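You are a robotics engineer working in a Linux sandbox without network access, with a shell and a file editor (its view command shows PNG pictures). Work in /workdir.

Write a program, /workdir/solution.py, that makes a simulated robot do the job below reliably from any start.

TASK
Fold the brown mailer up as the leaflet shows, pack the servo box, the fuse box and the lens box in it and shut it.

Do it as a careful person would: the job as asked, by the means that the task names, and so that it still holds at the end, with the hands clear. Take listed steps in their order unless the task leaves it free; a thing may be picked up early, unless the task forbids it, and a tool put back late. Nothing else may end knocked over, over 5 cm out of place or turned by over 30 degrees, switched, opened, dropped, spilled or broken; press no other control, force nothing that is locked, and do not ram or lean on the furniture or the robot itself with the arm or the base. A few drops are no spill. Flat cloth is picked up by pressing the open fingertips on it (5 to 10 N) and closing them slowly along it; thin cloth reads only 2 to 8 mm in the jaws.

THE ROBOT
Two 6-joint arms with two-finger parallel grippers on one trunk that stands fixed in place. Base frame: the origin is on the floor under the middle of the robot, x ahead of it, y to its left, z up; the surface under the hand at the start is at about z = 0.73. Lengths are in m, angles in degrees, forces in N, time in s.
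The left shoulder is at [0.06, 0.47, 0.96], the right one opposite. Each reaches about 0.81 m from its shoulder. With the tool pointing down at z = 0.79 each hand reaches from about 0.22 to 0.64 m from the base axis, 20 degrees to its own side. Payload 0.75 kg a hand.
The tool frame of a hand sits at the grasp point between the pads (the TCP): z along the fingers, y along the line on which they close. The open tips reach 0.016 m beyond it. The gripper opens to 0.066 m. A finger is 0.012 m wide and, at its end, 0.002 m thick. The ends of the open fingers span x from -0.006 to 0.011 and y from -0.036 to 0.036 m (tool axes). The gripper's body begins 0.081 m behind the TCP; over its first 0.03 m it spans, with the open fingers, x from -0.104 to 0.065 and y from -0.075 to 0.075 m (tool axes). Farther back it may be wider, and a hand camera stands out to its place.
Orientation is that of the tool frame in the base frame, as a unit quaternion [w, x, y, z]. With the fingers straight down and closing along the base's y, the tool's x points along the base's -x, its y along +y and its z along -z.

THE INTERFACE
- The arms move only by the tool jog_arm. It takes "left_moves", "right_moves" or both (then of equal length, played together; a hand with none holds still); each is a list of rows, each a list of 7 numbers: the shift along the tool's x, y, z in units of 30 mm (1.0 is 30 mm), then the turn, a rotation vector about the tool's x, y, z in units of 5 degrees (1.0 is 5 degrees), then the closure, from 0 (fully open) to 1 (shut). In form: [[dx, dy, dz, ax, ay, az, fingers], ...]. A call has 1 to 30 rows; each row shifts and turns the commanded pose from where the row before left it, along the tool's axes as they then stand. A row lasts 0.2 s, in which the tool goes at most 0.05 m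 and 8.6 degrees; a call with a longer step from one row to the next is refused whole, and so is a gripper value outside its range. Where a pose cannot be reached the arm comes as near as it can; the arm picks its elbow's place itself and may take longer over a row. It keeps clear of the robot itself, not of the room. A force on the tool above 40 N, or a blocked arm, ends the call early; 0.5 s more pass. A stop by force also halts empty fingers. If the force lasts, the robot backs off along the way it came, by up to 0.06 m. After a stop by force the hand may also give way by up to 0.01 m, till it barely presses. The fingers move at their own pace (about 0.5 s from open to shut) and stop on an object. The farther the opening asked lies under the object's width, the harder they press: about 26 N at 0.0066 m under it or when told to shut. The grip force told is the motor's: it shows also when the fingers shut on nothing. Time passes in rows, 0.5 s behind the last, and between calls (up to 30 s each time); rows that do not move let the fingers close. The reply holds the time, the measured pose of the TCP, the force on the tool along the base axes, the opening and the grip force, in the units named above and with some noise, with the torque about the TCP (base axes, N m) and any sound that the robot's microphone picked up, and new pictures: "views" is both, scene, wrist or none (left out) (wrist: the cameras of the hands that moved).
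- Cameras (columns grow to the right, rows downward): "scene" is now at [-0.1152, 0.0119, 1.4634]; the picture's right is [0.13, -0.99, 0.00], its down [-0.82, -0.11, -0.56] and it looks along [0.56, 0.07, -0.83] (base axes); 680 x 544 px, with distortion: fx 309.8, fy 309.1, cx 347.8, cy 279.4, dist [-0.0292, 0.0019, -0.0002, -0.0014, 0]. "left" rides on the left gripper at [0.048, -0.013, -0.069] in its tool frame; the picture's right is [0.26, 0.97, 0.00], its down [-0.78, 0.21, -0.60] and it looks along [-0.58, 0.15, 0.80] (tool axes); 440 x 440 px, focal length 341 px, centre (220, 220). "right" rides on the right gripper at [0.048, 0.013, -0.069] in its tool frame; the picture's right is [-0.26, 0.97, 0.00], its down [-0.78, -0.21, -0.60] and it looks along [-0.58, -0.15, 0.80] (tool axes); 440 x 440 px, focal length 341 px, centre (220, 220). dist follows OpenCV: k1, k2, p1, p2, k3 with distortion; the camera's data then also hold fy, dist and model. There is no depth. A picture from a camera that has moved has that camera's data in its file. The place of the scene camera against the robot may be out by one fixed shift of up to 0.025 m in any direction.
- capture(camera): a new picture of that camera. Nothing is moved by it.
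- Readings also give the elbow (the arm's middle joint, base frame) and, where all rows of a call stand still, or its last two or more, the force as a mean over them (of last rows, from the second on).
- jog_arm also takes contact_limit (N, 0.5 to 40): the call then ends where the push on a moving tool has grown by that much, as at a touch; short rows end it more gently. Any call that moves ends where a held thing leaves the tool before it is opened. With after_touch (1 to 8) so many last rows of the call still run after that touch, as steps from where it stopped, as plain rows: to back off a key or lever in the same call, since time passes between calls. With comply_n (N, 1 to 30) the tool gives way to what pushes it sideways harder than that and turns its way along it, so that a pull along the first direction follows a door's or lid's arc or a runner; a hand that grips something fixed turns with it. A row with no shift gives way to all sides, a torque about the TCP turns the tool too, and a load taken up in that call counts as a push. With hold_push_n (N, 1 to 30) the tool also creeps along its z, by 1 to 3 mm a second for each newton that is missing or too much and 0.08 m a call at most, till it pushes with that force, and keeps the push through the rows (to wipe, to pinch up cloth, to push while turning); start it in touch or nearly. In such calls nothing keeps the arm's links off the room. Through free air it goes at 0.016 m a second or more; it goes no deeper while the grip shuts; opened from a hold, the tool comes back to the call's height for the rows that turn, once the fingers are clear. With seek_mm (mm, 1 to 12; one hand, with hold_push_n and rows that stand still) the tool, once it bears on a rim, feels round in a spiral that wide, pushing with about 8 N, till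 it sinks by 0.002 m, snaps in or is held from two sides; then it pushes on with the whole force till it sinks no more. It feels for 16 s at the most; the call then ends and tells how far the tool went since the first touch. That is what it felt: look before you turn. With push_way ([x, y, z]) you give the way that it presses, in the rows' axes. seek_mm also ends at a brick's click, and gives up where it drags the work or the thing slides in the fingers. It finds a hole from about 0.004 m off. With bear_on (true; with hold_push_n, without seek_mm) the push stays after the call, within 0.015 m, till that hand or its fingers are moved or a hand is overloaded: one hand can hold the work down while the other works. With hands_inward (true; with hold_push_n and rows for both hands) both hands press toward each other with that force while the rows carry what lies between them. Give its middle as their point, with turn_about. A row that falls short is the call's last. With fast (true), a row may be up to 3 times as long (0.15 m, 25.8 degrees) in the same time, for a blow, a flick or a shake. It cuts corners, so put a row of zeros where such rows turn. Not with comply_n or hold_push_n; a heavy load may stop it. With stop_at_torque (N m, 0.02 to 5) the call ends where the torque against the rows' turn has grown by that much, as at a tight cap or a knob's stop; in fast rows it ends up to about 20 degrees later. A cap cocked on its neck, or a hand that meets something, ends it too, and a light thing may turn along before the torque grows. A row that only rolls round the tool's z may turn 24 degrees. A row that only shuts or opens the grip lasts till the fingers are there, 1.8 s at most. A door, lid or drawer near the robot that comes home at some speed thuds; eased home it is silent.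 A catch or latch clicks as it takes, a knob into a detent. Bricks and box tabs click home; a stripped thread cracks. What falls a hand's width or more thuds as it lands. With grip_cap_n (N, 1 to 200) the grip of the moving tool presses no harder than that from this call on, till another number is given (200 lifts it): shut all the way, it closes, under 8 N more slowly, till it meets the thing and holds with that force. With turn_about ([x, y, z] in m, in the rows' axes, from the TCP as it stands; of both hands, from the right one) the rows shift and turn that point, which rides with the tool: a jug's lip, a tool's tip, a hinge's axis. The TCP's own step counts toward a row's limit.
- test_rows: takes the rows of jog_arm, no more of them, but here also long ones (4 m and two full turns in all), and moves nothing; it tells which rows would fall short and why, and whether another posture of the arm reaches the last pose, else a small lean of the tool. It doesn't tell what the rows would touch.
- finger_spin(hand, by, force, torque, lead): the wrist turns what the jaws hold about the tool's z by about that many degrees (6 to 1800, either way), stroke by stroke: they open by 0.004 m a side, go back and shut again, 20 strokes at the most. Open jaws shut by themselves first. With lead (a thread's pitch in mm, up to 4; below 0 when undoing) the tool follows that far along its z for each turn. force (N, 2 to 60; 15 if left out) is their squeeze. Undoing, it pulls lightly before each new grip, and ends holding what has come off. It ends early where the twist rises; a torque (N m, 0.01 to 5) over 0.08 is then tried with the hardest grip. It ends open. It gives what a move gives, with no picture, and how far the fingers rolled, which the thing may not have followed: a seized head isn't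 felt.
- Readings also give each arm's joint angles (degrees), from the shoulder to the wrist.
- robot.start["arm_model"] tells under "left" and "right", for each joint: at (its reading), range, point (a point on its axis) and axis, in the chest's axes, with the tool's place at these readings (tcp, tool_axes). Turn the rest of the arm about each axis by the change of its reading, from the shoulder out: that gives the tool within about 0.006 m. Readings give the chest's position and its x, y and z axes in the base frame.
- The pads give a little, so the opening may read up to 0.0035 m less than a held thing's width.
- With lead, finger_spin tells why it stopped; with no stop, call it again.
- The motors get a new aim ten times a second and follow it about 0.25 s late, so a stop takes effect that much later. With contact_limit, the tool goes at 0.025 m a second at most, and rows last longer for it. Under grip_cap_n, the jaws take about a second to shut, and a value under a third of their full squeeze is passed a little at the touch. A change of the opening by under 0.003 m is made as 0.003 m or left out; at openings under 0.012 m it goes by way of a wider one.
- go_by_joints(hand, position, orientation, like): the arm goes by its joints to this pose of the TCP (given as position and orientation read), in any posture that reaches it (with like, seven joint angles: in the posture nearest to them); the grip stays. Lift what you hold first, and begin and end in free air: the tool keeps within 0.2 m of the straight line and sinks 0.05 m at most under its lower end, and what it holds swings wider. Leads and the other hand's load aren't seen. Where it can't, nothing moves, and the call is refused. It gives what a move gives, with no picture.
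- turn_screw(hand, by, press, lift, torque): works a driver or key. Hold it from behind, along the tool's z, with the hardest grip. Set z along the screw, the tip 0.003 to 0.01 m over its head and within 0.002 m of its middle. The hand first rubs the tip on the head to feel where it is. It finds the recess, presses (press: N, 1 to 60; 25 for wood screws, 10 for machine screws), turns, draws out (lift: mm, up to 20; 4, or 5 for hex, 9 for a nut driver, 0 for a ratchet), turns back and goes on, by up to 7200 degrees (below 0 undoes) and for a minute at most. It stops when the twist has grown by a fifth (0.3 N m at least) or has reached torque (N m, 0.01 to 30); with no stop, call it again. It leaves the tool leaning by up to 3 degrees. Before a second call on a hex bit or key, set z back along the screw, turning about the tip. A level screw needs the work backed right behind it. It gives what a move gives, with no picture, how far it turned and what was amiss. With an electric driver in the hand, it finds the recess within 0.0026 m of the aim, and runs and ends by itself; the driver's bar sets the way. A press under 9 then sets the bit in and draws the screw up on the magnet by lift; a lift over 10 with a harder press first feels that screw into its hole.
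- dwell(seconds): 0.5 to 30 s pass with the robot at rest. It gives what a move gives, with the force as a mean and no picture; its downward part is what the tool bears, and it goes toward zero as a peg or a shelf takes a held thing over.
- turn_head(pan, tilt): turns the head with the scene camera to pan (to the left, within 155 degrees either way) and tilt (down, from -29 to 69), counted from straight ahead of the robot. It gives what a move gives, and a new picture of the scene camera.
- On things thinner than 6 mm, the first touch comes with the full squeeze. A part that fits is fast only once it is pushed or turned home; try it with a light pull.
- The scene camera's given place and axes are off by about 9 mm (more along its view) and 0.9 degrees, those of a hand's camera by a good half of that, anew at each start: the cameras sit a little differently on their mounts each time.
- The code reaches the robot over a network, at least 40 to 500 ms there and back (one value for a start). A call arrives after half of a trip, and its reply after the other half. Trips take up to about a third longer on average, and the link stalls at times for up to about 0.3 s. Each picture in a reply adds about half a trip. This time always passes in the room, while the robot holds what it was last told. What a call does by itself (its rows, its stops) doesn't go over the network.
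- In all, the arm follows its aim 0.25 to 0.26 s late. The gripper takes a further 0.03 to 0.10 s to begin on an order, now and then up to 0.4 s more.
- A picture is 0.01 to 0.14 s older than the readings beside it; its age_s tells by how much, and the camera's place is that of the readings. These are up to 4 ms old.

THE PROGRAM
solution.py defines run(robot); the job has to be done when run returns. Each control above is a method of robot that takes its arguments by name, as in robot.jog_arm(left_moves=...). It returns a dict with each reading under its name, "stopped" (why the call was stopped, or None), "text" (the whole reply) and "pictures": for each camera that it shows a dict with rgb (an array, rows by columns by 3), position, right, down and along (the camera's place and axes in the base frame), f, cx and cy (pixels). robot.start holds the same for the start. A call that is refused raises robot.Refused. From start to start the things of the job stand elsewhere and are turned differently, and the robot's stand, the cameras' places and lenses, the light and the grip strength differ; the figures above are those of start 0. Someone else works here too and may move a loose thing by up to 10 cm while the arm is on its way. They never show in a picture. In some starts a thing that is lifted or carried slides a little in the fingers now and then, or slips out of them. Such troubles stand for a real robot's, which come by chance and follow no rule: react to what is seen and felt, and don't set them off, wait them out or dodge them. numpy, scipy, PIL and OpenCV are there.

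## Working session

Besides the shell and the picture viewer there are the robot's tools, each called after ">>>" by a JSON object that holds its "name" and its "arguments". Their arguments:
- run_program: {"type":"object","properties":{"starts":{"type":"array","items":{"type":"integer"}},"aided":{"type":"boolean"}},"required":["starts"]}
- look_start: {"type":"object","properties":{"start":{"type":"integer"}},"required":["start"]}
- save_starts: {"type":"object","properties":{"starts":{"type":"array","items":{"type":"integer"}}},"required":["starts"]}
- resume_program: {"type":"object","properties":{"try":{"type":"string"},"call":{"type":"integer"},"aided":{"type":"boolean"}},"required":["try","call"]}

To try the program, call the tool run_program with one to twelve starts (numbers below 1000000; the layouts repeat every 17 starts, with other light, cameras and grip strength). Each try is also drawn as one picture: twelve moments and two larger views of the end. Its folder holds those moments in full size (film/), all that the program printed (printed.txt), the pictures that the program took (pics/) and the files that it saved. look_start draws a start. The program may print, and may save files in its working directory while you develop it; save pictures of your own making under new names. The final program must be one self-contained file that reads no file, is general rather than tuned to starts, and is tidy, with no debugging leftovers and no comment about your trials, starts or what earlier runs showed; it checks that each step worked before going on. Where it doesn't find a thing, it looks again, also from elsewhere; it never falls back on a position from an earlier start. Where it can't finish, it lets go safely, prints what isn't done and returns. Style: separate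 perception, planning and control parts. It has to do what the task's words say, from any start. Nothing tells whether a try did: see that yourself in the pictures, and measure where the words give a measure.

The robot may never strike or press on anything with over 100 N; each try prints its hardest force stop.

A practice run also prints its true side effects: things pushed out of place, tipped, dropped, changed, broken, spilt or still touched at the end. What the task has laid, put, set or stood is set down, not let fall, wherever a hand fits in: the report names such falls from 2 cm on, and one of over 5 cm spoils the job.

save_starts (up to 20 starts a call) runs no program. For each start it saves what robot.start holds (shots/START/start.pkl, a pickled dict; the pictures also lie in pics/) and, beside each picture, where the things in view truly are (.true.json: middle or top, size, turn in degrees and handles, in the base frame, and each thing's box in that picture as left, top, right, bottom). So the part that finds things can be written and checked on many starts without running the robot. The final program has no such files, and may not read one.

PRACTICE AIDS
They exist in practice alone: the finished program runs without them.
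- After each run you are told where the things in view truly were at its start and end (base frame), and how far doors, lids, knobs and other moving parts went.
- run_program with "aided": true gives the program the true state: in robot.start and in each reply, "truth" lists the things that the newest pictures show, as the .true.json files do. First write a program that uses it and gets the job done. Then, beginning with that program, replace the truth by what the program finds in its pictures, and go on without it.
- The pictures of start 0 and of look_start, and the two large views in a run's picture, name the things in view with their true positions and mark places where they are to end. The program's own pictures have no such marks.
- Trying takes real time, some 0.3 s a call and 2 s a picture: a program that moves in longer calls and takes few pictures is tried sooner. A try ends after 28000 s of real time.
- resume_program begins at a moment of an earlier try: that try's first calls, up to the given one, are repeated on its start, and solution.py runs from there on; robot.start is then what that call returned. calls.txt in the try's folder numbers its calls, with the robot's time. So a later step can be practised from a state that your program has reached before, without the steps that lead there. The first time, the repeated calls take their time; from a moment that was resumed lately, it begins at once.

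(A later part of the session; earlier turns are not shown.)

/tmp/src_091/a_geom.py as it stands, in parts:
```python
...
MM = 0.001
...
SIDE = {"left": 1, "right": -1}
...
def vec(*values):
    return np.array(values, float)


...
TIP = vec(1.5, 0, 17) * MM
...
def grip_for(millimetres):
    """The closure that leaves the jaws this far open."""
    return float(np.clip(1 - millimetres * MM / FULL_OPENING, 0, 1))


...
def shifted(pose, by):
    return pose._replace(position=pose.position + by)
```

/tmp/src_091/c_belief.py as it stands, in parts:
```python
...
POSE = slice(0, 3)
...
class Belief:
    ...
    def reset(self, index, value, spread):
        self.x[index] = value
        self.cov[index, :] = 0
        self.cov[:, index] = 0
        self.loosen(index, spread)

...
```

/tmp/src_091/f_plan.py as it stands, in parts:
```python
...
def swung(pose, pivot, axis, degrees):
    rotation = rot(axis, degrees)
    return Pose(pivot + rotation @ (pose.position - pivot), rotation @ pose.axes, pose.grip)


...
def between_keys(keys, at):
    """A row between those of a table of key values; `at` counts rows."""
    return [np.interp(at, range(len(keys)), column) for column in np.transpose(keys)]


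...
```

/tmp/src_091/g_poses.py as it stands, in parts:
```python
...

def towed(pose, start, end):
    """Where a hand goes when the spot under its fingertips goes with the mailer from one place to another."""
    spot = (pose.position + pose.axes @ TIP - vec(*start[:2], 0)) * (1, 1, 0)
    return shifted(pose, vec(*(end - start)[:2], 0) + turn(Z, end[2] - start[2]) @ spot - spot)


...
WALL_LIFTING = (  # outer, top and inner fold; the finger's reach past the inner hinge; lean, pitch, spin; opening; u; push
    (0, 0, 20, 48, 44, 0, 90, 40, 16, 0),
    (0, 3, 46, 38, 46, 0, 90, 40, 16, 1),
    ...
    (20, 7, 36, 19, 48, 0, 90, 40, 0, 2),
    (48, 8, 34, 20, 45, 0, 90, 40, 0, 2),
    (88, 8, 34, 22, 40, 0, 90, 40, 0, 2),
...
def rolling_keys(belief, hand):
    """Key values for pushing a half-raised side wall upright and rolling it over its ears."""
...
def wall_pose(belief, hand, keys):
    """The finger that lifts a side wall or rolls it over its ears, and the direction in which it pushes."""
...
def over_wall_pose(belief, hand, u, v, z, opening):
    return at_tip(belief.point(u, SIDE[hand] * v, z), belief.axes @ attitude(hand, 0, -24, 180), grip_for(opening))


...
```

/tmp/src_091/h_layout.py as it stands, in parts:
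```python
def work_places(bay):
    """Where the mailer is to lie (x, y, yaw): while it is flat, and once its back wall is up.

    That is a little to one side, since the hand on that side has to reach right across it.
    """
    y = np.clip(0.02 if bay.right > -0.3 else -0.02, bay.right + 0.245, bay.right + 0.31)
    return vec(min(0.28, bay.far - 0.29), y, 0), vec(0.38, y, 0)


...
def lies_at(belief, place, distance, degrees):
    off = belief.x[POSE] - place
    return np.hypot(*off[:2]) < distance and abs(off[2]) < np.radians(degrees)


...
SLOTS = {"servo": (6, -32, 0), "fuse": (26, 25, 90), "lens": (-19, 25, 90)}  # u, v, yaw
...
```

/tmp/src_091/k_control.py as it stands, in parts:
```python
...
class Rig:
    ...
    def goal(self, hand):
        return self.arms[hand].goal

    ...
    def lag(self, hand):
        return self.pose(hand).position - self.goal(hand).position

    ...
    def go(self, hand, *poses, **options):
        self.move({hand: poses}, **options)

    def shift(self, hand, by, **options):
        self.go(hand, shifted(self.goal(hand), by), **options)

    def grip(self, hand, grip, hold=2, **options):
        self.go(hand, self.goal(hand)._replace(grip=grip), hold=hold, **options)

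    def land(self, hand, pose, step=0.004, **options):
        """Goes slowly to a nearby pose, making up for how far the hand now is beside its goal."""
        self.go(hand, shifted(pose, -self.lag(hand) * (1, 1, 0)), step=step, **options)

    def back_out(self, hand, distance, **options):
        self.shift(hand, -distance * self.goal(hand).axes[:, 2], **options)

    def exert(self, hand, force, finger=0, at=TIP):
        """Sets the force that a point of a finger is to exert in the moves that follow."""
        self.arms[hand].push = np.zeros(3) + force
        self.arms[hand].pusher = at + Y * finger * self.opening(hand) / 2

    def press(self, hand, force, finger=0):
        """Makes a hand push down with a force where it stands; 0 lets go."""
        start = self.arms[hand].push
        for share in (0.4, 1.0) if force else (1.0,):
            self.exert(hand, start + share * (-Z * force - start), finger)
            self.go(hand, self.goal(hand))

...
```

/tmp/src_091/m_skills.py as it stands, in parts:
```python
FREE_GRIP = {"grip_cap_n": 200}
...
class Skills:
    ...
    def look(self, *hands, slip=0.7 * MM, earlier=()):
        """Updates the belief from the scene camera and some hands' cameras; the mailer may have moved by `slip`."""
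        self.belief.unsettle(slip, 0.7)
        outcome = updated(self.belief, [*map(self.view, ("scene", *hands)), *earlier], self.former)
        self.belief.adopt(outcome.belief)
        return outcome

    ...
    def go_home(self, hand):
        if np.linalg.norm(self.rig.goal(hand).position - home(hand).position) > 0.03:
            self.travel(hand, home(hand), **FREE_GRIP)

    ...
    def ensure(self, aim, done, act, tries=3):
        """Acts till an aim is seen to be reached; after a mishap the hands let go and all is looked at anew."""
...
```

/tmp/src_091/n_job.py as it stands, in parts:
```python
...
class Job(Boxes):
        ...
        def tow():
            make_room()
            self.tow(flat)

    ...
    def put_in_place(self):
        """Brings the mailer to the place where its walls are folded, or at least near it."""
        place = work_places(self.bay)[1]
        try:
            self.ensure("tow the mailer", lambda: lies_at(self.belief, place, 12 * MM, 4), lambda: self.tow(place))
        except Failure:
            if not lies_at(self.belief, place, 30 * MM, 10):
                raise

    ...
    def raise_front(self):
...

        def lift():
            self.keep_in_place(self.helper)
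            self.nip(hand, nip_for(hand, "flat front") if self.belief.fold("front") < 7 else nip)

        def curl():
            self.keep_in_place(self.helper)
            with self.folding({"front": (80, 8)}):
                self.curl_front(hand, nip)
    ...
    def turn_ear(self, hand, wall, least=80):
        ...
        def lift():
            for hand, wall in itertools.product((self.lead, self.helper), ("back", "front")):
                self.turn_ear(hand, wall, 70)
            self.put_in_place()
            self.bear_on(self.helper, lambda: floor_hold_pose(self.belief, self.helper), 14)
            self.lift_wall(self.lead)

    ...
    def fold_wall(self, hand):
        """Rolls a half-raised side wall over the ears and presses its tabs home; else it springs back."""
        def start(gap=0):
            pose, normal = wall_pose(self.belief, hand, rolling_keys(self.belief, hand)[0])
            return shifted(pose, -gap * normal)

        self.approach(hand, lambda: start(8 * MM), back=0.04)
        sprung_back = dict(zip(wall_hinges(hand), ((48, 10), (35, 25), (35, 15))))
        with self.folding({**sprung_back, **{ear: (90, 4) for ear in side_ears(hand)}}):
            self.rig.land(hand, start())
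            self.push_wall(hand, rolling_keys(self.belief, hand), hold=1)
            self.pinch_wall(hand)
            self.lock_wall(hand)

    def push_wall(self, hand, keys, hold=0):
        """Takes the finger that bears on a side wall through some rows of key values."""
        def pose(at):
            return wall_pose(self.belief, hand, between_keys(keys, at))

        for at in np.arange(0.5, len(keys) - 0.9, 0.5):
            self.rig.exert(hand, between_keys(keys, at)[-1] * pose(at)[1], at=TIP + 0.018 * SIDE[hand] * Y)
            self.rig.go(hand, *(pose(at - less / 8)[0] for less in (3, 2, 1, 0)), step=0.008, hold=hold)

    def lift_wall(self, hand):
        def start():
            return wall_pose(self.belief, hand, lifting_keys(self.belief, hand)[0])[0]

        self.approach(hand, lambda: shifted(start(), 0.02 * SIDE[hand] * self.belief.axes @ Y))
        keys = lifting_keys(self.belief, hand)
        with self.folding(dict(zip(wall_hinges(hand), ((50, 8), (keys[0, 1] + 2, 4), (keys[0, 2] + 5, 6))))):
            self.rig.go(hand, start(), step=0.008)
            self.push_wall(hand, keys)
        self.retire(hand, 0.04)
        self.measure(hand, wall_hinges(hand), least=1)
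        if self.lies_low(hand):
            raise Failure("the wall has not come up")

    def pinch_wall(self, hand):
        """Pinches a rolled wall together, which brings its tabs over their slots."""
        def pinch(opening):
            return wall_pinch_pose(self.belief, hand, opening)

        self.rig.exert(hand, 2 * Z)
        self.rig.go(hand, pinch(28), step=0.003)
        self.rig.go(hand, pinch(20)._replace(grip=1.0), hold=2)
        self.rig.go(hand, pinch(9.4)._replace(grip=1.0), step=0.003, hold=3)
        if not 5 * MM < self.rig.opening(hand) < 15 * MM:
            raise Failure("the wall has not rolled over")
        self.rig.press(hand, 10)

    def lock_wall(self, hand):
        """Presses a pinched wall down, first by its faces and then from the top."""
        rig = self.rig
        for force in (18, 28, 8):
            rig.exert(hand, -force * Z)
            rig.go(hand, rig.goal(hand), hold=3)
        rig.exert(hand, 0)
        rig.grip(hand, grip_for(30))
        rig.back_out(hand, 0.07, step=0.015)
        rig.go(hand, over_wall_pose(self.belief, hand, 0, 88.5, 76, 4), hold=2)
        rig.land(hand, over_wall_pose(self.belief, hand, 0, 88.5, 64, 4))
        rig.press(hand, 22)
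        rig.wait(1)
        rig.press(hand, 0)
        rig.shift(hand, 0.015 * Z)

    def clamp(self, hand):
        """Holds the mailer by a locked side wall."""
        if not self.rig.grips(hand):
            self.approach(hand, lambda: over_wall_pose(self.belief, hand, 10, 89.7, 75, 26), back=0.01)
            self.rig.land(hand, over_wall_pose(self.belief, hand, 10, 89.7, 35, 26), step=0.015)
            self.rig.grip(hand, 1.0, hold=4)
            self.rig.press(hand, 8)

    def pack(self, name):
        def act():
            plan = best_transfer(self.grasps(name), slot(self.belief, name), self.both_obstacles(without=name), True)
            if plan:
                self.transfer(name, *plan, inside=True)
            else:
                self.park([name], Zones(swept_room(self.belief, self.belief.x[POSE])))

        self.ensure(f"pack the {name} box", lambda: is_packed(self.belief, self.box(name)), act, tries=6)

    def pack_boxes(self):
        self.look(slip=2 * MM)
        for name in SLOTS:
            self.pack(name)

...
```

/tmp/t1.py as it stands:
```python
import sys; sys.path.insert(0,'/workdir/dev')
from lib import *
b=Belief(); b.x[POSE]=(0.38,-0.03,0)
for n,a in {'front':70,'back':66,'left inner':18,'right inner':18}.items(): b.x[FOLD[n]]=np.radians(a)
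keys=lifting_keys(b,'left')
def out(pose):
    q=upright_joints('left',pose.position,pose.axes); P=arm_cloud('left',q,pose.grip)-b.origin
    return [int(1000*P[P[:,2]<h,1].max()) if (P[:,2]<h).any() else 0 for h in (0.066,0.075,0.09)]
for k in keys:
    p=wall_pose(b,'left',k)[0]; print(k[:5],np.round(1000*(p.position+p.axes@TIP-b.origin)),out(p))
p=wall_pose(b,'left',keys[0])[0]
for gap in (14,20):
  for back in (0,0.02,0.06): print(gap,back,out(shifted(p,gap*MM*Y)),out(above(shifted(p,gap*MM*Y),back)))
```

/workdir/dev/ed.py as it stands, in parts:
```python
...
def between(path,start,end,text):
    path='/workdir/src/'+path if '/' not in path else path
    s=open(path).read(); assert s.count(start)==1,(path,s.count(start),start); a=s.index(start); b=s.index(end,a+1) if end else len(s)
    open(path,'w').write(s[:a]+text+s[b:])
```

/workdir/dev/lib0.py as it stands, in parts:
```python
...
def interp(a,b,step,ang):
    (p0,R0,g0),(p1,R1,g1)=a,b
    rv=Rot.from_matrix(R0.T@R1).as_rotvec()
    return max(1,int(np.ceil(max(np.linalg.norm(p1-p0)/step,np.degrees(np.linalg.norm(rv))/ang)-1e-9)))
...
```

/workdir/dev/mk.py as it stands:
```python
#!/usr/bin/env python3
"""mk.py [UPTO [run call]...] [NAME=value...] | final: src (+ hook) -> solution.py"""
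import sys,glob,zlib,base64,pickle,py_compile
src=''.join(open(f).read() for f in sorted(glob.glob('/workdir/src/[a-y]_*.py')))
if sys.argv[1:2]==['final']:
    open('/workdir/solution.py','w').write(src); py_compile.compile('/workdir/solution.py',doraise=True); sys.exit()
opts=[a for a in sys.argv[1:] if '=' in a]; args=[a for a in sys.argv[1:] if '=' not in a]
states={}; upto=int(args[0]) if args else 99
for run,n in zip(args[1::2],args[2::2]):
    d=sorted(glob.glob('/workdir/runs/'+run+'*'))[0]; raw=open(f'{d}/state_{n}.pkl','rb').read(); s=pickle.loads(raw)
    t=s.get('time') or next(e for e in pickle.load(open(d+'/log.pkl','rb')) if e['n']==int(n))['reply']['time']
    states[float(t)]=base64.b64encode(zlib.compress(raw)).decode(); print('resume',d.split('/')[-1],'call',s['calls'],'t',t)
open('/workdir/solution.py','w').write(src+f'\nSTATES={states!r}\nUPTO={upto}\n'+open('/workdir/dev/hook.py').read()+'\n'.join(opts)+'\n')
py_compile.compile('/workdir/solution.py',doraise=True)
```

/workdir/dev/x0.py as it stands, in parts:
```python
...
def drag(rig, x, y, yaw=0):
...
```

```bash
cd /workdir; dev/L 091_start3 575 597 190 | grep -v "near" | sed 's/lock_side\///; s/ lfe=[0-9]*//; s/ lbe=[0-9]*//; s/ rfe=[0-9]*//; s/ rbe=[0-9]*//'; dev/L 091_start2 641 658 190 | grep -v "near" | sed 's/lock_side\///; s/ lfe=[0-9]*//; s/ lbe=[0-9]*//; s/ rfe=[0-9]*//; s/ rbe=[0-9]*//'; dev/S 091_start2 | grep "lock the"
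```

```text
#576 LOOK stand_walls/measure left 2.8s dP1.5,-2.4,-0.7 ri=21~1(18)! missed ['t']
#577 fold_wall/approach/travel l:-3,152,120 e1,0,1 F4,-6,-2 w33.9/0 | M379,1,4 f=89 b=89 lt=54 li=63 ri=18
#579 LOOK fold_wall/approach left 0.8s dP0.9,-2.3,-0.7 
#580 fold_wall/approach l:9,145,63 e0,2,1 F-4,4,2 w33.9/0 | M379,1,4 f=89 b=89 lo=50 lt=54 li=63
#581 fold_wall/land l:9,140,54 e0,-0,0 F-3,3,3 w33.9/0 | M379,1,4 f=89 b=89 lo=50 lt=54 li=63
#582 fold_wall/push_wall l:5,140,51 e-4,8,-8 F-3,7,3 w33.9/0 | M379,1,4 f=89 b=89 lo=46 lt=58 li=64
#583 fold_wall/push_wall l:6,131,54 e-3,10,-8 F-3,6,3 w33.9/0 | M379,1,4 f=89 b=89 lo=47 lt=58 li=63
#584 fold_wall/push_wall l:11,125,55 e1,16,-8 F-5,9,5 w33.6/0 | M379,1,4 f=89 b=89 lo=48 lt=58 li=63
#585 fold_wall/push_wall l:14,116,56 e4,18,-5 F-8,12,11 w33.3/0 | M379,1,4 f=89 b=89 lo=51 lt=58 li=62
#586 fold_wall/push_wall l:14,116,57 e5,19,-5 F-7,10,12 w33.4/0 | M379,1,4 f=89 b=89 lo=52 lt=58 li=62
#587 fold_wall/push_wall l:14,116,58 e5,19,-4 F-5,7,12 w33.6/0 | M379,1,4 f=89 b=89 lo=52 lt=58 li=62
#588 fold_wall/push_wall l:14,116,59 e4,20,-2 F-7,9,12 w33.4/0 | M380,1,4 f=89 b=89 lo=52 lt=58 li=62
#589 fold_wall/push_wall l:14,116,59 e5,20,-1 F-8,11,15 w33.0/0 | M380,1,4 f=89 b=89 lo=52 lt=58 li=62
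#590 fold_wall/push_wall l:16,113,60 e7,17,3 F-10,12,15 w32.6/0 | M380,1,4 f=89 b=89 lo=53 lt=58 li=62
#591 fold_wall/push_wall l:17,111,60 e8,15,6 F-8,13,17 w32.6/0 | M380,0,3 f=89 b=89 lo=53 lt=58 li=62
#592 fold_wall/push_wall l:18,107,60 e9,14,15 F-11,16,24 w33.8/0 | M380,0,3 f=89 b=89 lo=56 lt=58 li=62
#593 fold_wall/push_wall l:23,99,60 e14,8,24 F-12,19,29 w35.5/0 | M381,0,3 f=89 b=89 lo=59 lt=54 li=65
#594 fold_wall/push_wall l:25,95,61 e16,8,36 F-2,2,4 w37.4/0 | M383,-3,3 f=89 b=89 lo=59 lt=57 li=62 !! stopped in row 3 (left hand): the force on th
While trying to lock the left wall: a move was cut short (stopped in row 3 (left hand): the force on the tool passed its limit at 40 N (the readings are from after the stop); the commanded p
#595 recover/let_go/grip l:26,95,61 e1,-0,0 F0,-1,0 w47.2/0 | M384,-8,3 f=87 b=87 lo=58 lt=56 li=62
#596 recover/let_go l:25,97,72 e0,1,-0 F-0,0,-4 w47.4/0 | M384,-8,3 f=87 b=81 lo=50 lt=55 li=63
#597 recover/let_go/back_out l:-3,96,126 e-1,1,-1 F5,-7,-3 w47.4/0 | M384,-8,3 f=86 b=82 lt=55 li=63
#641 fold_wall/approach r:9,-147,64 e-1,-1,1 F-4,-4,2 w34.0/0 | M375,-14,-2 f=91 b=88 ro=50 rt=34 ri=81
#642 fold_wall/land r:10,-144,56 e1,-0,1 F-3,-4,3 w34.0/0 | M375,-14,-2 f=91 b=88 ro=50 rt=34 ri=81
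#643 fold_wall/push_wall r:7,-143,53 e-3,-8,-6 F-5,-7,4 w33.7/0 | M375,-14,-2 f=91 b=88 ro=51 rt=38 ri=83
#644 fold_wall/push_wall r:7,-133,57 e-2,-9,-6 F-6,-7,6 w33.7/0 | M375,-14,-2 f=91 b=88 ro=60 rt=41 ri=78
#645 fold_wall/push_wall r:8,-122,60 e-1,-10,-4 F-7,-9,8 w33.7/0 | M375,-14,-2 f=91 b=88 ro=69 rt=43 ri=75
#646 fold_wall/push_wall r:11,-112,59 e2,-12,-4 F-6,-8,9 w33.7/0 | M375,-14,-2 f=91 b=88 ro=74 rt=42 ri=77
#647 fold_wall/push_wall r:11,-112,60 e2,-13,-3 F-6,-7,11 w34.0/0 | M375,-14,-2 f=91 b=88 ro=74 rt=42 ri=77
#648 fold_wall/push_wall r:11,-112,61 e2,-14,-2 F-8,-6,16 w34.0/0 | M375,-14,-2 f=91 b=88 ro=74 rt=42 ri=77
#649 fold_wall/push_wall r:11,-112,62 e2,-14,2 F-9,-7,16 w33.7/0 | M375,-14,-2 f=91 b=88 ro=74 rt=42 ri=77
#650 fold_wall/push_wall r:12,-111,62 e3,-13,5 F-10,-7,17 w33.7/0 | M376,-14,-2 f=91 b=88 ro=74 rt=43 ri=77
#651 fold_wall/push_wall r:13,-109,62 e5,-10,7 F-8,-7,15 w33.7/0 | M376,-14,-2 f=91 b=88 ro=75 rt=43 ri=78
#652 fold_wall/push_wall r:14,-107,62 e6,-7,9 F-8,-8,15 w33.3/0 | M376,-14,-2 f=91 b=88 ro=75 rt=43 ri=78
#653 fold_wall/push_wall r:15,-100,60 e7,1,17 F-4,-1,21 w36.3/0 | M376,-14,-2 f=91 b=90 ro=83 rt=42 ri=78
#654 fold_wall/push_wall r:16,-94,57 e8,9,23 F-3,1,23 w38.9/0 | M376,-14,-2 f=91 b=91 ro=89 rt=38 ri=83
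#655 fold_wall/push_wall r:10,-105,24 e2,-0,3 F0,2,4 w39.2/1 | M376,-14,-2 f=91 b=90 ro=90 rt=54 ri=122
#656 fold_wall/push_wall r:8,-104,10 e0,1,2 F1,2,3 w39.2/1 | M376,-14,-2 f=91 b=90 ro=90 rt=54 ri=122
#657 fold_wall/pinch_wall r:10,-83,15 e2,-2,3 F-3,-4,5 w27.4/4 | M376,-15,-2 f=91 b=90 ro=90 rt=42 ri=116
#658 fold_wall/pinch_wall r:11,-87,14 e3,-3,2 F2,2,-3 w8.1/30 | M377,-10,-2 f=91 b=90 ro=91 rt=55 ri=124
== 516 t=1239 lock the right wall M376,-21,0 f=68 b=63 lfe=96 rfe=93 rbe=87 ri=27
While trying to lock the right wall: the wall's tabs have not caught.
== 626 t=1518 lock the right wall M375,-14,-2 li=26 rt=34 ri=81
While trying to lock the right wall: the wall's tabs have not caught.
== 693 t=1692 lock the right wall M375,-10,-2 li=26 rt=34 ri=81
While trying to lock the right wall: the wall's tabs have not caught.
== 761 t=1871 lock the right wall M376,-7,-3 li=25 rt=34 ri=81
While trying to lock the right wall: the wall's tabs have not caught.
== 828 t=2051 lock the right wall M376,-3,-4 li=25 rt=34 ri=81
While trying to lock the right wall: the wall's tabs have not caught.
RESULT STOPPED in fold and lock one side wall: could not lock the right wall t=2234 cpu=348 M376,0,-5 li=25 rt=34 ri=81
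```

```bash
cd /workdir; export OMP_NUM_THREADS=1; dev/E <<'X'
between('g_poses.py','    (0, 0, 20, 48, 44, 0, 90, 40, 16, 0),','    (48, 8, 34, 20, 45',
'''    (0, 0, 20, 48, 44, 0, 90, 40, 8, 0),
    (2, 3, 42, 48, 47, 0, 90, 40, 8, 1),
    (8, 6, 50, 46, 54, 0, 90, 40, 8, 1),
    (13, 7, 44, 22, 54, 0, 90, 40, 0, 1),
    (24, 7, 36, 19, 48, 0, 90, 40, 0, 2),
''')
sub('g_poses.py','''def towed(pose, start, end):''','''def carried(pose, start, end):
    """Where a hand that grips the mailer goes when that goes from one place to another."""
    return shifted(swung(pose, vec(*start[:2], 0), Z, np.degrees(end[2] - start[2])), vec(*(end - start)[:2], 0))


def towed(pose, start, end):''')
sub('h_layout.py','bay.right + 0.245, bay.right + 0.31)','bay.right + 0.245, bay.left - 0.33)')
sub('n_job.py','''        place = work_places(self.bay)[1]
        try:
            self.ensure("tow the mailer", lambda: lies_at(self.belief, place, 12 * MM, 4), lambda: self.tow(place))
''','''        place = work_places(self.bay)[1]
        move = self.drag if self.lead + " outer" in self.belief.settled else self.tow
        try:
            self.ensure("tow the mailer", lambda: lies_at(self.belief, place, 12 * MM, 4), lambda: move(place))
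''',
'''        def lift():
            self.clamp(self.lead)
            for wall in ("back", "front"):
                self.turn_ear(self.helper, wall, 70)
            self.clamp(self.lead)
''','''        def lift():
            self.clamp(self.lead)
            for wall in ("back", "front"):
                self.turn_ear(self.helper, wall, 70)
            self.put_in_place()
            self.clamp(self.lead)
''',
'''            self.rig.land(hand, start())
            self.push_wall(hand, rolling_keys(self.belief, hand), hold=1)
''','''            keys = rolling_keys(self.belief, hand)
            self.rig.land(hand, start())
            self.push_wall(hand, keys[:3], hold=1)
            sink = np.clip(self.rig.lag(hand)[2] + 2.5 * MM, 0, 6 * MM)
            self.rig.shift(hand, -sink * Z, hold=1)
            self.push_wall(hand, keys[2:], hold=1, sink=sink)
''',
'''    def push_wall(self, hand, keys, hold=0):
        """Takes the finger that bears on a side wall through some rows of key values."""
        def pose(at):
            return wall_pose(self.belief, hand, between_keys(keys, at))

        for at in np.arange(0.5, len(keys) - 0.9, 0.5):
            self.rig.exert(hand, between_keys(keys, at)[-1] * pose(at)[1], at=TIP + 0.018 * SIDE[hand] * Y)
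            self.rig.go(hand, *(pose(at - less / 8)[0] for less in (3, 2, 1, 0)), step=0.008, hold=hold)
''','''    def push_wall(self, hand, keys, hold=0, sink=0):
        """Takes the finger that bears on a side wall through some rows of key values, at first lower by `sink`."""
        def pose(at):
            pose, normal = wall_pose(self.belief, hand, between_keys(keys, at))
            return shifted(pose, -Z * np.interp(at, (1.5, 3), (sink, 0))), normal

        for at in np.arange(0.5, len(keys) - 0.9, 0.5):
            self.rig.exert(hand, between_keys(keys, at)[-1] * pose(at)[1], at=TIP + 0.018 * SIDE[hand] * Y)
            self.rig.go(hand, *(pose(at - less / 8)[0] for less in (3, 2, 1, 0)), step=0.008, hold=hold)
''',
'''shifted(start(), 0.02 * SIDE[hand] * self.belief.axes @ Y))''','''shifted(start(), 0.014 * SIDE[hand] * self.belief.axes @ Y), back=0)''',
'''        self.rig.go(hand, pinch(28), step=0.003)
        self.rig.go(hand, pinch(20)._replace(grip=1.0), hold=2)
        self.rig.go(hand, pinch(9.4)._replace(grip=1.0), step=0.003, hold=3)
''','''        self.rig.go(hand, *map(pinch, (28, 22, 16)), step=0.003, hold=1)
        self.rig.go(hand, pinch(9.4)._replace(grip=1.0), step=0.003, hold=5, grip_cap_n=17)
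''',
'''        """Presses a pinched wall down, first by its faces and then from the top."""''',
'''        """Presses a pinched wall down, first by letting the jaws slide along its faces and then from the top."""''',
'''        rig.grip(hand, grip_for(30))
        rig.back_out(hand, 0.07, step=0.015)
        rig.go(hand, over_wall_pose(self.belief, hand, 0, 88.5, 76, 4), hold=2)
        rig.land(hand, over_wall_pose(self.belief, hand, 0, 88.5, 64, 4))
''','''        rig.grip(hand, grip_for(30), **FREE_GRIP)
        rig.back_out(hand, 0.07, step=0.015)
        rig.go(hand, over_wall_pose(self.belief, hand, 0, 87.5, 76, 2.5), hold=2)
        rig.land(hand, over_wall_pose(self.belief, hand, 0, 87.5, 64, 2.5))
''',
'''    def pack(self, name):''','''    def drag(self, place):
        """Slides the mailer to a place by the side wall that was locked first."""
        rig, hand = self.rig, self.lead
        self.go_home(self.helper)
        self.clamp(hand)
        rig.press(hand, 0)
        end = carried(rig.goal(hand), self.belief.x[POSE], place)
        self.belief.reset(POSE, place, (6 * MM, 6 * MM, 0.05))
        rig.go(hand, end, step=0.008, step_angle=2, hold=2)
        rig.press(hand, 8)
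        self.look(hand)

    def pack(self, name):''',
'''        self.look(slip=2 * MM)
        for name in SLOTS:''','''        self.look(slip=2 * MM)
        self.put_in_place()
        for name in SLOTS:''')
X
sed -n 85,112p src/c_belief.py; grep -n "^WALL_LIFTING" -A11 src/g_poses.py; python3 /tmp/t1.py | head -10
```

```text
            spread[FOOT[hand]] = 5 * MM, 5 * MM, 2 * MM
            spread[MOUNT[hand]] = [4 * MM] * 3 + [0.007] * 3
        spread[MOUNT["scene"]] = [15 * MM] * 3 + [0.012] * 3
        self.cov = np.diag(spread ** 2)
        self.jitter = np.repeat([0.5 * MM, 0.002], 3)
        self.settled = set()

    def copy(self):
        return copy.deepcopy(self)

    def reset(self, index, value, spread):
        self.x[index] = value
        self.cov[index, :] = 0
        self.cov[:, index] = 0
        self.loosen(index, spread)

    def loosen(self, index, spread):
        extra = np.zeros(len(self.x))
        extra[index] = np.square(spread)
        self.cov += np.diag(extra)

    def spread(self, index):
        return np.sqrt(np.diag(self.cov)[index])

    def expect(self, name, degrees, spread):
        if name not in self.settled:
            self.reset(FOLD[name], np.radians(degrees), np.radians(spread))

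146:WALL_LIFTING = (  # outer, top and inner fold; the finger's reach past the inner hinge; lean, pitch, spin; opening; u; push
147-    (0, 0, 20, 48, 44, 0, 90, 40, 8, 0),
148-    (2, 3, 42, 48, 47, 0, 90, 40, 8, 1),
149-    (8, 6, 50, 46, 54, 0, 90, 40, 8, 1),
150-    (13, 7, 44, 22, 54, 0, 90, 40, 0, 1),
151-    (24, 7, 36, 19, 48, 0, 90, 40, 0, 2),
152-    (48, 8, 34, 20, 45, 0, 90, 40, 0, 2),
153-    (88, 8, 34, 22, 40, 0, 90, 40, 0, 2),
154-    (62, 4, 28, 22, 42, 0, 90, 40, 0, 1),
155-    (40, 0, 20, 22, 44, 0, 90, 40, 0, 0))
156-WALL_ROLLING = (
157-    (90, 6, 34, 6, 12, -19, 180, 34, 8, 3),
[ 0.  0. 15. 48. 44.] [-12. 211.   6.] [330, 330, 338]
[ 2.  3. 42. 48. 47.] [-12. 198.  33.] [319, 319, 319]
[ 8.  6. 50. 46. 54.] [-12. 184.  50.] [307, 307, 307]
[13.  7. 44. 22. 54.] [-20. 172.  34.] [295, 295, 298]
[24.  7. 36. 19. 48.] [-20. 166.  44.] [283, 287, 287]
[48.  8. 34. 20. 45.] [-20. 142.  71.] [0, 161, 248]
[88.  8. 34. 22. 40.] [-20.  82.  86.] [0, 0, 98]
[62.  4. 28. 22. 42.] [-20. 127.  82.] [0, 0, 152]
[40.  0. 20. 22. 44.] [-20. 162.  58.] [189, 206, 277]
14 0 [344, 344, 352] [344, 344, 344]
```

```bash
cd /workdir; export OMP_NUM_THREADS=1; (timeout 280 python3 dev/dry.py -q 99 7 2>&1 | tail -4 | cut -c1-200) & (timeout 280 python3 dev/dry.py -q 99 12 2>&1 | tail -4 | cut -c1-200); wait; python3 dev/mk.py 99 RETRIES=8
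```

```text
   pack servo ('right', 0, 18) [ 0.525 -0.246] -> [ 0.386 -0.11 ] 0
   pack fuse ('left', 1, 26) [0.31  0.279] -> [ 0.406 -0.053] 90
   pack lens ('left', 1, 10) [0.314 0.212] -> [ 0.361 -0.053] 90
  calls 520 sim 1224s cpu 23s
   pack fuse ('left', 3, 26) [0.238 0.276] -> [ 0.406 -0.003] 90
   pack lens ('left', 1, 0) [0.475 0.179] -> [ 0.361 -0.003] 90
While trying to pack the lens box: the lens box does not go down into its place.
  calls 546 sim 1285s cpu 37s
```

>>> {"name": "run_program", "arguments": {"starts": [2,3,4,6,7,9,11,12,13,15,16,18], "aided": true}}

```text
start 2: the program ran to its end; ended at 2112 s after 823 calls; force stops 0; side effects: none; picture: runs/092_start2/film.png
truly, at the start (base frame, m): brown mailer middle [0.318, -0.034, 0.731], turned -114.0 degrees; servo box middle [0.349, -0.276, 0.739], turned 32.0 degrees; brown mailer inside top [0.322, -0.036, 0.733], turned -114.0 degrees; fuse box middle [0.408, 0.239, 0.739], turned 119.0 degrees; lens box middle [0.269, 0.169, 0.739], turned 66.0 degrees; brown mailer left front ear middle [0.288, 0.105, 0.731], turned to -0.0 degrees (shut 90.0, open 0.0); brown mailer left wall top middle [0.382, 0.108, 0.731], turned to 0.0 degrees (shut 90.0, open 0.0); brown mailer left inner wall middle [0.395, 0.138, 0.731], turned to 0.0 degrees (shut 90.0, open 0.0); brown mailer left outer wall middle [0.368, 0.078, 0.731], turned to -0.0 degrees (shut 90.0, open 0.0); brown mailer right back ear middle [0.349, -0.174, 0.731], turned to 0.0 degrees (shut 90.0, open 0.0); brown mailer right outer wall middle [0.269, -0.147, 0.731], turned to -0.0 degrees (shut 90.0, open 0.0); brown mailer back wall middle [0.397, -0.069, 0.731], turned to -0.0 degrees (shut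 90.0, open 0.0); brown mailer right wall top middle [0.255, -0.177, 0.731], turned to 0.0 degrees (shut 90.0, open 0.0); brown mailer left back ear middle [0.442, 0.036, 0.731], turned to 0.0 degrees (shut 90.0, open 0.0); brown mailer front wall middle [0.24, 0.0, 0.731], turned to 0.0 degrees (shut 90.0, open 0.0); brown mailer right inner wall middle [0.242, -0.206, 0.731], turned to 0.0 degrees (shut 90.0, open 0.0)
truly, at the end (base frame, m): brown mailer middle [0.381, -0.026, 0.732], turned -89.0 degrees; servo box middle [0.387, -0.057, 0.742], turned -178.0 degrees; brown mailer inside top [0.385, -0.026, 0.733], turned -89.0 degrees; fuse box middle [0.409, 0.002, 0.742], turned -91.0 degrees; lens box middle [0.367, -0.004, 0.742], turned -89.0 degrees; measuring glass middle [0.355, 0.38, 0.763], turned -70.0 degrees; hopper cover middle [0.25, 0.445, 0.742], turned -90.0 degrees; clamp knob middle [0.23, 0.565, 0.741], turned -90.0 degrees; swing arm middle [0.309, 0.562, 0.741], turned -96.0 degrees; glass cradle middle [0.46, 0.385, 0.742], turned -90.0 degrees; stand base middle [0.44, 0.555, 0.741], turned -90.0 degrees; brown mailer right wall top middle [0.382, -0.116, 0.791], turned to 89.1 degrees (shut 90.0, open 0.0); brown mailer right outer wall middle [0.382, -0.12, 0.761], turned to 89.5 degrees (shut 90.0, open 0.0); brown mailer right inner wall middle [0.382, -0.113, 0.762], turned to 90.2 degrees (shut 90.0, open 0.0); brown mailer right lid wing middle [0.383, -0.103, 0.767], turned to 102.8 degrees (shut 90.0, open 0.0); brown mailer right back ear middle [0.413, -0.116, 0.759], turned to 89.5 degrees (shut 90.0, open 0.0)
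truly, parts that move: brown mailer left front ear turns from 90 (shut) to 0 (open) degrees: -0 at the start, -3.9 to 158.6 on the way, 89.5 at the end; brown mailer left wall top turns from 90 (shut) to 0 (open) degrees: 0 at the start, -0.4 to 98.3 on the way, 94.9 at the end; brown mailer left inner wall turns from 90 (shut) to 0 (open) degrees: 0 at the start, 0 to 108.1 on the way, 84.5 at the end; brown mailer left outer wall turns from 90 (shut) to 0 (open) degrees: -0 at the start, -1.3 to 90.5 on the way, 89.6 at the end; brown mailer right back ear turns from 90 (shut) to 0 (open) degrees: 0 at the start, -1.1 to 149.5 on the way, 89.5 at the end; brown mailer right outer wall turns from 90 (shut) to 0 (open) degrees: -0 at the start, -0.2 to 90.6 on the way, 89.5 at the end; brown mailer back wall turns from 90 (shut) to 0 (open) degrees: -0 at the start, -0.2 to 137.1 on the way, 90.9 at the end; brown mailer right wall top turns from 90 (shut) to 0 (open) degrees: 0 at the start, -1.4 to 97.8 on the way, 89.1 at the end
DONE

start 3: the program ran to its end; ended at 1829 s after 806 calls; force stops 0; side effects: none; picture: runs/092_start3/film.png
truly, at the start (base frame, m): brown mailer middle [0.277, 0.036, 0.731], turned -106.0 degrees; servo box middle [0.373, -0.202, 0.739], turned -158.0 degrees; brown mailer inside top [0.281, 0.035, 0.733], turned -106.0 degrees; fuse box middle [0.292, 0.298, 0.739], turned -170.0 degrees; lens box middle [0.476, 0.29, 0.739], turned 120.0 degrees; brown mailer left inner wall middle [0.329, 0.217, 0.731], turned to 0.0 degrees (shut 90.0, open 0.0); brown mailer left wall top middle [0.32, 0.186, 0.731], turned to 0.0 degrees (shut 90.0, open 0.0); brown mailer left outer wall middle [0.311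, 0.155, 0.731], turned to -0.0 degrees (shut 90.0, open 0.0); brown mailer left back ear middle [0.39, 0.124, 0.731], turned to 0.0 degrees (shut 90.0, open 0.0); measuring glass middle [0.355, 0.43, 0.763], turned -70.0 degrees; brown mailer left front ear middle [0.227, 0.17, 0.731], turned to -0.0 degrees (shut 90.0, open 0.0); brown mailer right outer wall middle [0.243, -0.082, 0.731], turned to -0.0 degrees (shut 90.0, open 0.0); brown mailer right back ear middle [0.327, -0.097, 0.731], turned to 0.0 degrees (shut 90.0, open 0.0); brown mailer left lid wing middle [0.47, 0.089, 0.731], turned to 0.0 degrees (shut 90.0, open 0.0); glass cradle middle [0.46, 0.435, 0.742], turned -90.0 degrees; brown mailer back wall middle [0.36, 0.013, 0.731], turned to -0.0 degrees (shut 90.0, open 0.0)
truly, at the end (base frame, m): brown mailer middle [0.379, 0.018, 0.732], turned -87.0 degrees; measuring glass middle [0.355, 0.43, 0.763], turned -70.0 degrees; hopper cover middle [0.25, 0.495, 0.742], turned -90.0 degrees; glass cradle middle [0.46, 0.435, 0.742], turned -90.0 degrees; clamp knob middle [0.23, 0.615, 0.741], turned -90.0 degrees; swing arm middle [0.309, 0.612, 0.741], turned -96.0 degrees; stand base middle [0.44, 0.605, 0.741], turned -90.0 degrees; brown mailer left wall top middle [0.374, 0.108, 0.791], turned to 88.2 degrees (shut 90.0, open 0.0); brown mailer left outer wall middle [0.374, 0.112, 0.761], turned to 89.5 degrees (shut 90.0, open 0.0); brown mailer left inner wall middle [0.374, 0.105, 0.762], turned to 91.1 degrees (shut 90.0, open 0.0); brown mailer left lid wing middle [0.376, 0.096, 0.767], turned to 102.8 degrees (shut 90.0, open 0.0); brown mailer right wall top middle [0.384, -0.072, 0.79], turned to 95.0 degrees (shut 90.0, open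 0.0); brown mailer right outer wall middle [0.384, -0.075, 0.761], turned to 89.6 degrees (shut 90.0, open 0.0); brown mailer right inner wall middle [0.384, -0.068, 0.761], turned to 85.2 degrees (shut 90.0, open 0.0); stopper rod middle [0.358, 0.79, 0.806], turned -90.0 degrees; brown mailer lid middle [0.38, 0.018, 0.788], turned to 91.3 degrees (shut 90.0, open 0.0)
truly, parts that move: brown mailer left inner wall turns from 90 (shut) to 0 (open) degrees: 0 at the start, 0 to 109.4 on the way, 91.1 at the end; brown mailer left wall top turns from 90 (shut) to 0 (open) degrees: 0 at the start, -0.4 to 98.2 on the way, 88.2 at the end; brown mailer left outer wall turns from 90 (shut) to 0 (open) degrees: -0 at the start, -0.7 to 90.5 on the way, 89.5 at the end; brown mailer left back ear turns from 90 (shut) to 0 (open) degrees: 0 at the start, -1.2 to 145.3 on the way, 89.5 at the end; brown mailer left front ear turns from 90 (shut) to 0 (open) degrees: -0 at the start, -3.1 to 159.9 on the way, 89.5 at the end; brown mailer right outer wall turns from 90 (shut) to 0 (open) degrees: -0 at the start, -2.8 to 90.6 on the way, 89.6 at the end; brown mailer right back ear turns from 90 (shut) to 0 (open) degrees: 0 at the start, -4.6 to 148.5 on the way, 89.5 at the end; brown mailer left lid wing turns from 90 (shut) to 0 (open) degrees: 0 at the start, -22.8 to 172 on the way, 102.8 at the end
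DONE

start 4: the program ran to its end; ended at 1752 s after 803 calls; force stops 0; side effects: none; picture: runs/092_start4/film.png
truly, at the start (base frame, m): brown mailer middle [0.306, 0.06, 0.731], turned -89.0 degrees; servo box middle [0.438, -0.231, 0.739], turned -18.0 degrees; brown mailer inside top [0.31, 0.06, 0.733], turned -89.0 degrees; fuse box middle [0.296, 0.344, 0.739], turned -11.0 degrees; lens box middle [0.403, 0.298, 0.739], turned 87.0 degrees; brown mailer right outer wall middle [0.307, -0.063, 0.731], turned to -0.0 degrees (shut 90.0, open 0.0); brown mailer right wall top middle [0.307, -0.096, 0.731], turned to 0.0 degrees (shut 90.0, open 0.0); brown mailer right back ear middle [0.392, -0.054, 0.731], turned to 0.0 degrees (shut 90.0, open 0.0); brown mailer right inner wall middle [0.308, -0.129, 0.731], turned to 0.0 degrees (shut 90.0, open 0.0); brown mailer left back ear middle [0.39, 0.175, 0.731], turned to 0.0 degrees (shut 90.0, open 0.0); brown mailer right front ear middle [0.222, -0.056, 0.731], turned to -0.0 degrees (shut 90.0, open 0.0); brown mailer left inner wall middle [0.304, 0.248, 0.731], turned to 0.0 degrees (shut 90.0, open 0.0); brown mailer left wall top middle [0.305, 0.215, 0.731], turned to 0.0 degrees (shut 90.0, open 0.0); brown mailer right lid wing middle [0.478, -0.043, 0.731], turned to 0.0 degrees (shut 90.0, open 0.0); brown mailer back wall middle [0.392, 0.06, 0.731], turned to -0.0 degrees (shut 90.0, open 0.0); brown mailer left outer wall middle [0.305, 0.183, 0.731], turned to -0.0 degrees (shut 90.0, open 0.0)
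truly, at the end (base frame, m): brown mailer middle [0.376, 0.015, 0.732], turned -91.0 degrees; measuring glass middle [0.405, 0.43, 0.763], turned -70.0 degrees; hopper cover middle [0.3, 0.495, 0.742], turned -90.0 degrees; clamp knob middle [0.28, 0.615, 0.741], turned -90.0 degrees; swing arm middle [0.359, 0.612, 0.741], turned -96.0 degrees; glass cradle middle [0.51, 0.435, 0.742], turned -90.0 degrees; brown mailer left wall top middle [0.378, 0.105, 0.791], turned to 84.3 degrees (shut 90.0, open 0.0); brown mailer left outer wall middle [0.378, 0.108, 0.761], turned to 89.6 degrees (shut 90.0, open 0.0); brown mailer left inner wall middle [0.378, 0.101, 0.762], turned to 95.0 degrees (shut 90.0, open 0.0); brown mailer left lid wing middle [0.378, 0.092, 0.767], turned to 102.7 degrees (shut 90.0, open 0.0); stand base middle [0.49, 0.605, 0.741], turned -90.0 degrees; brown mailer right wall top middle [0.374, -0.075, 0.79], turned to 95.0 degrees (shut 90.0, open 0.0); brown mailer right outer wall middle [0.374, -0.079, 0.761], turned to 89.6 degrees (shut 90.0, open 0.0); brown mailer right inner wall middle [0.374, -0.072, 0.761], turned to 84.8 degrees (shut 90.0, open 0.0); brown mailer front wall middle [0.319, 0.016, 0.761], turned to 89.5 degrees (shut 90.0, open 0.0); brown mailer lid middle [0.376, 0.015, 0.788], turned to 91.5 degrees (shut 90.0, open 0.0)
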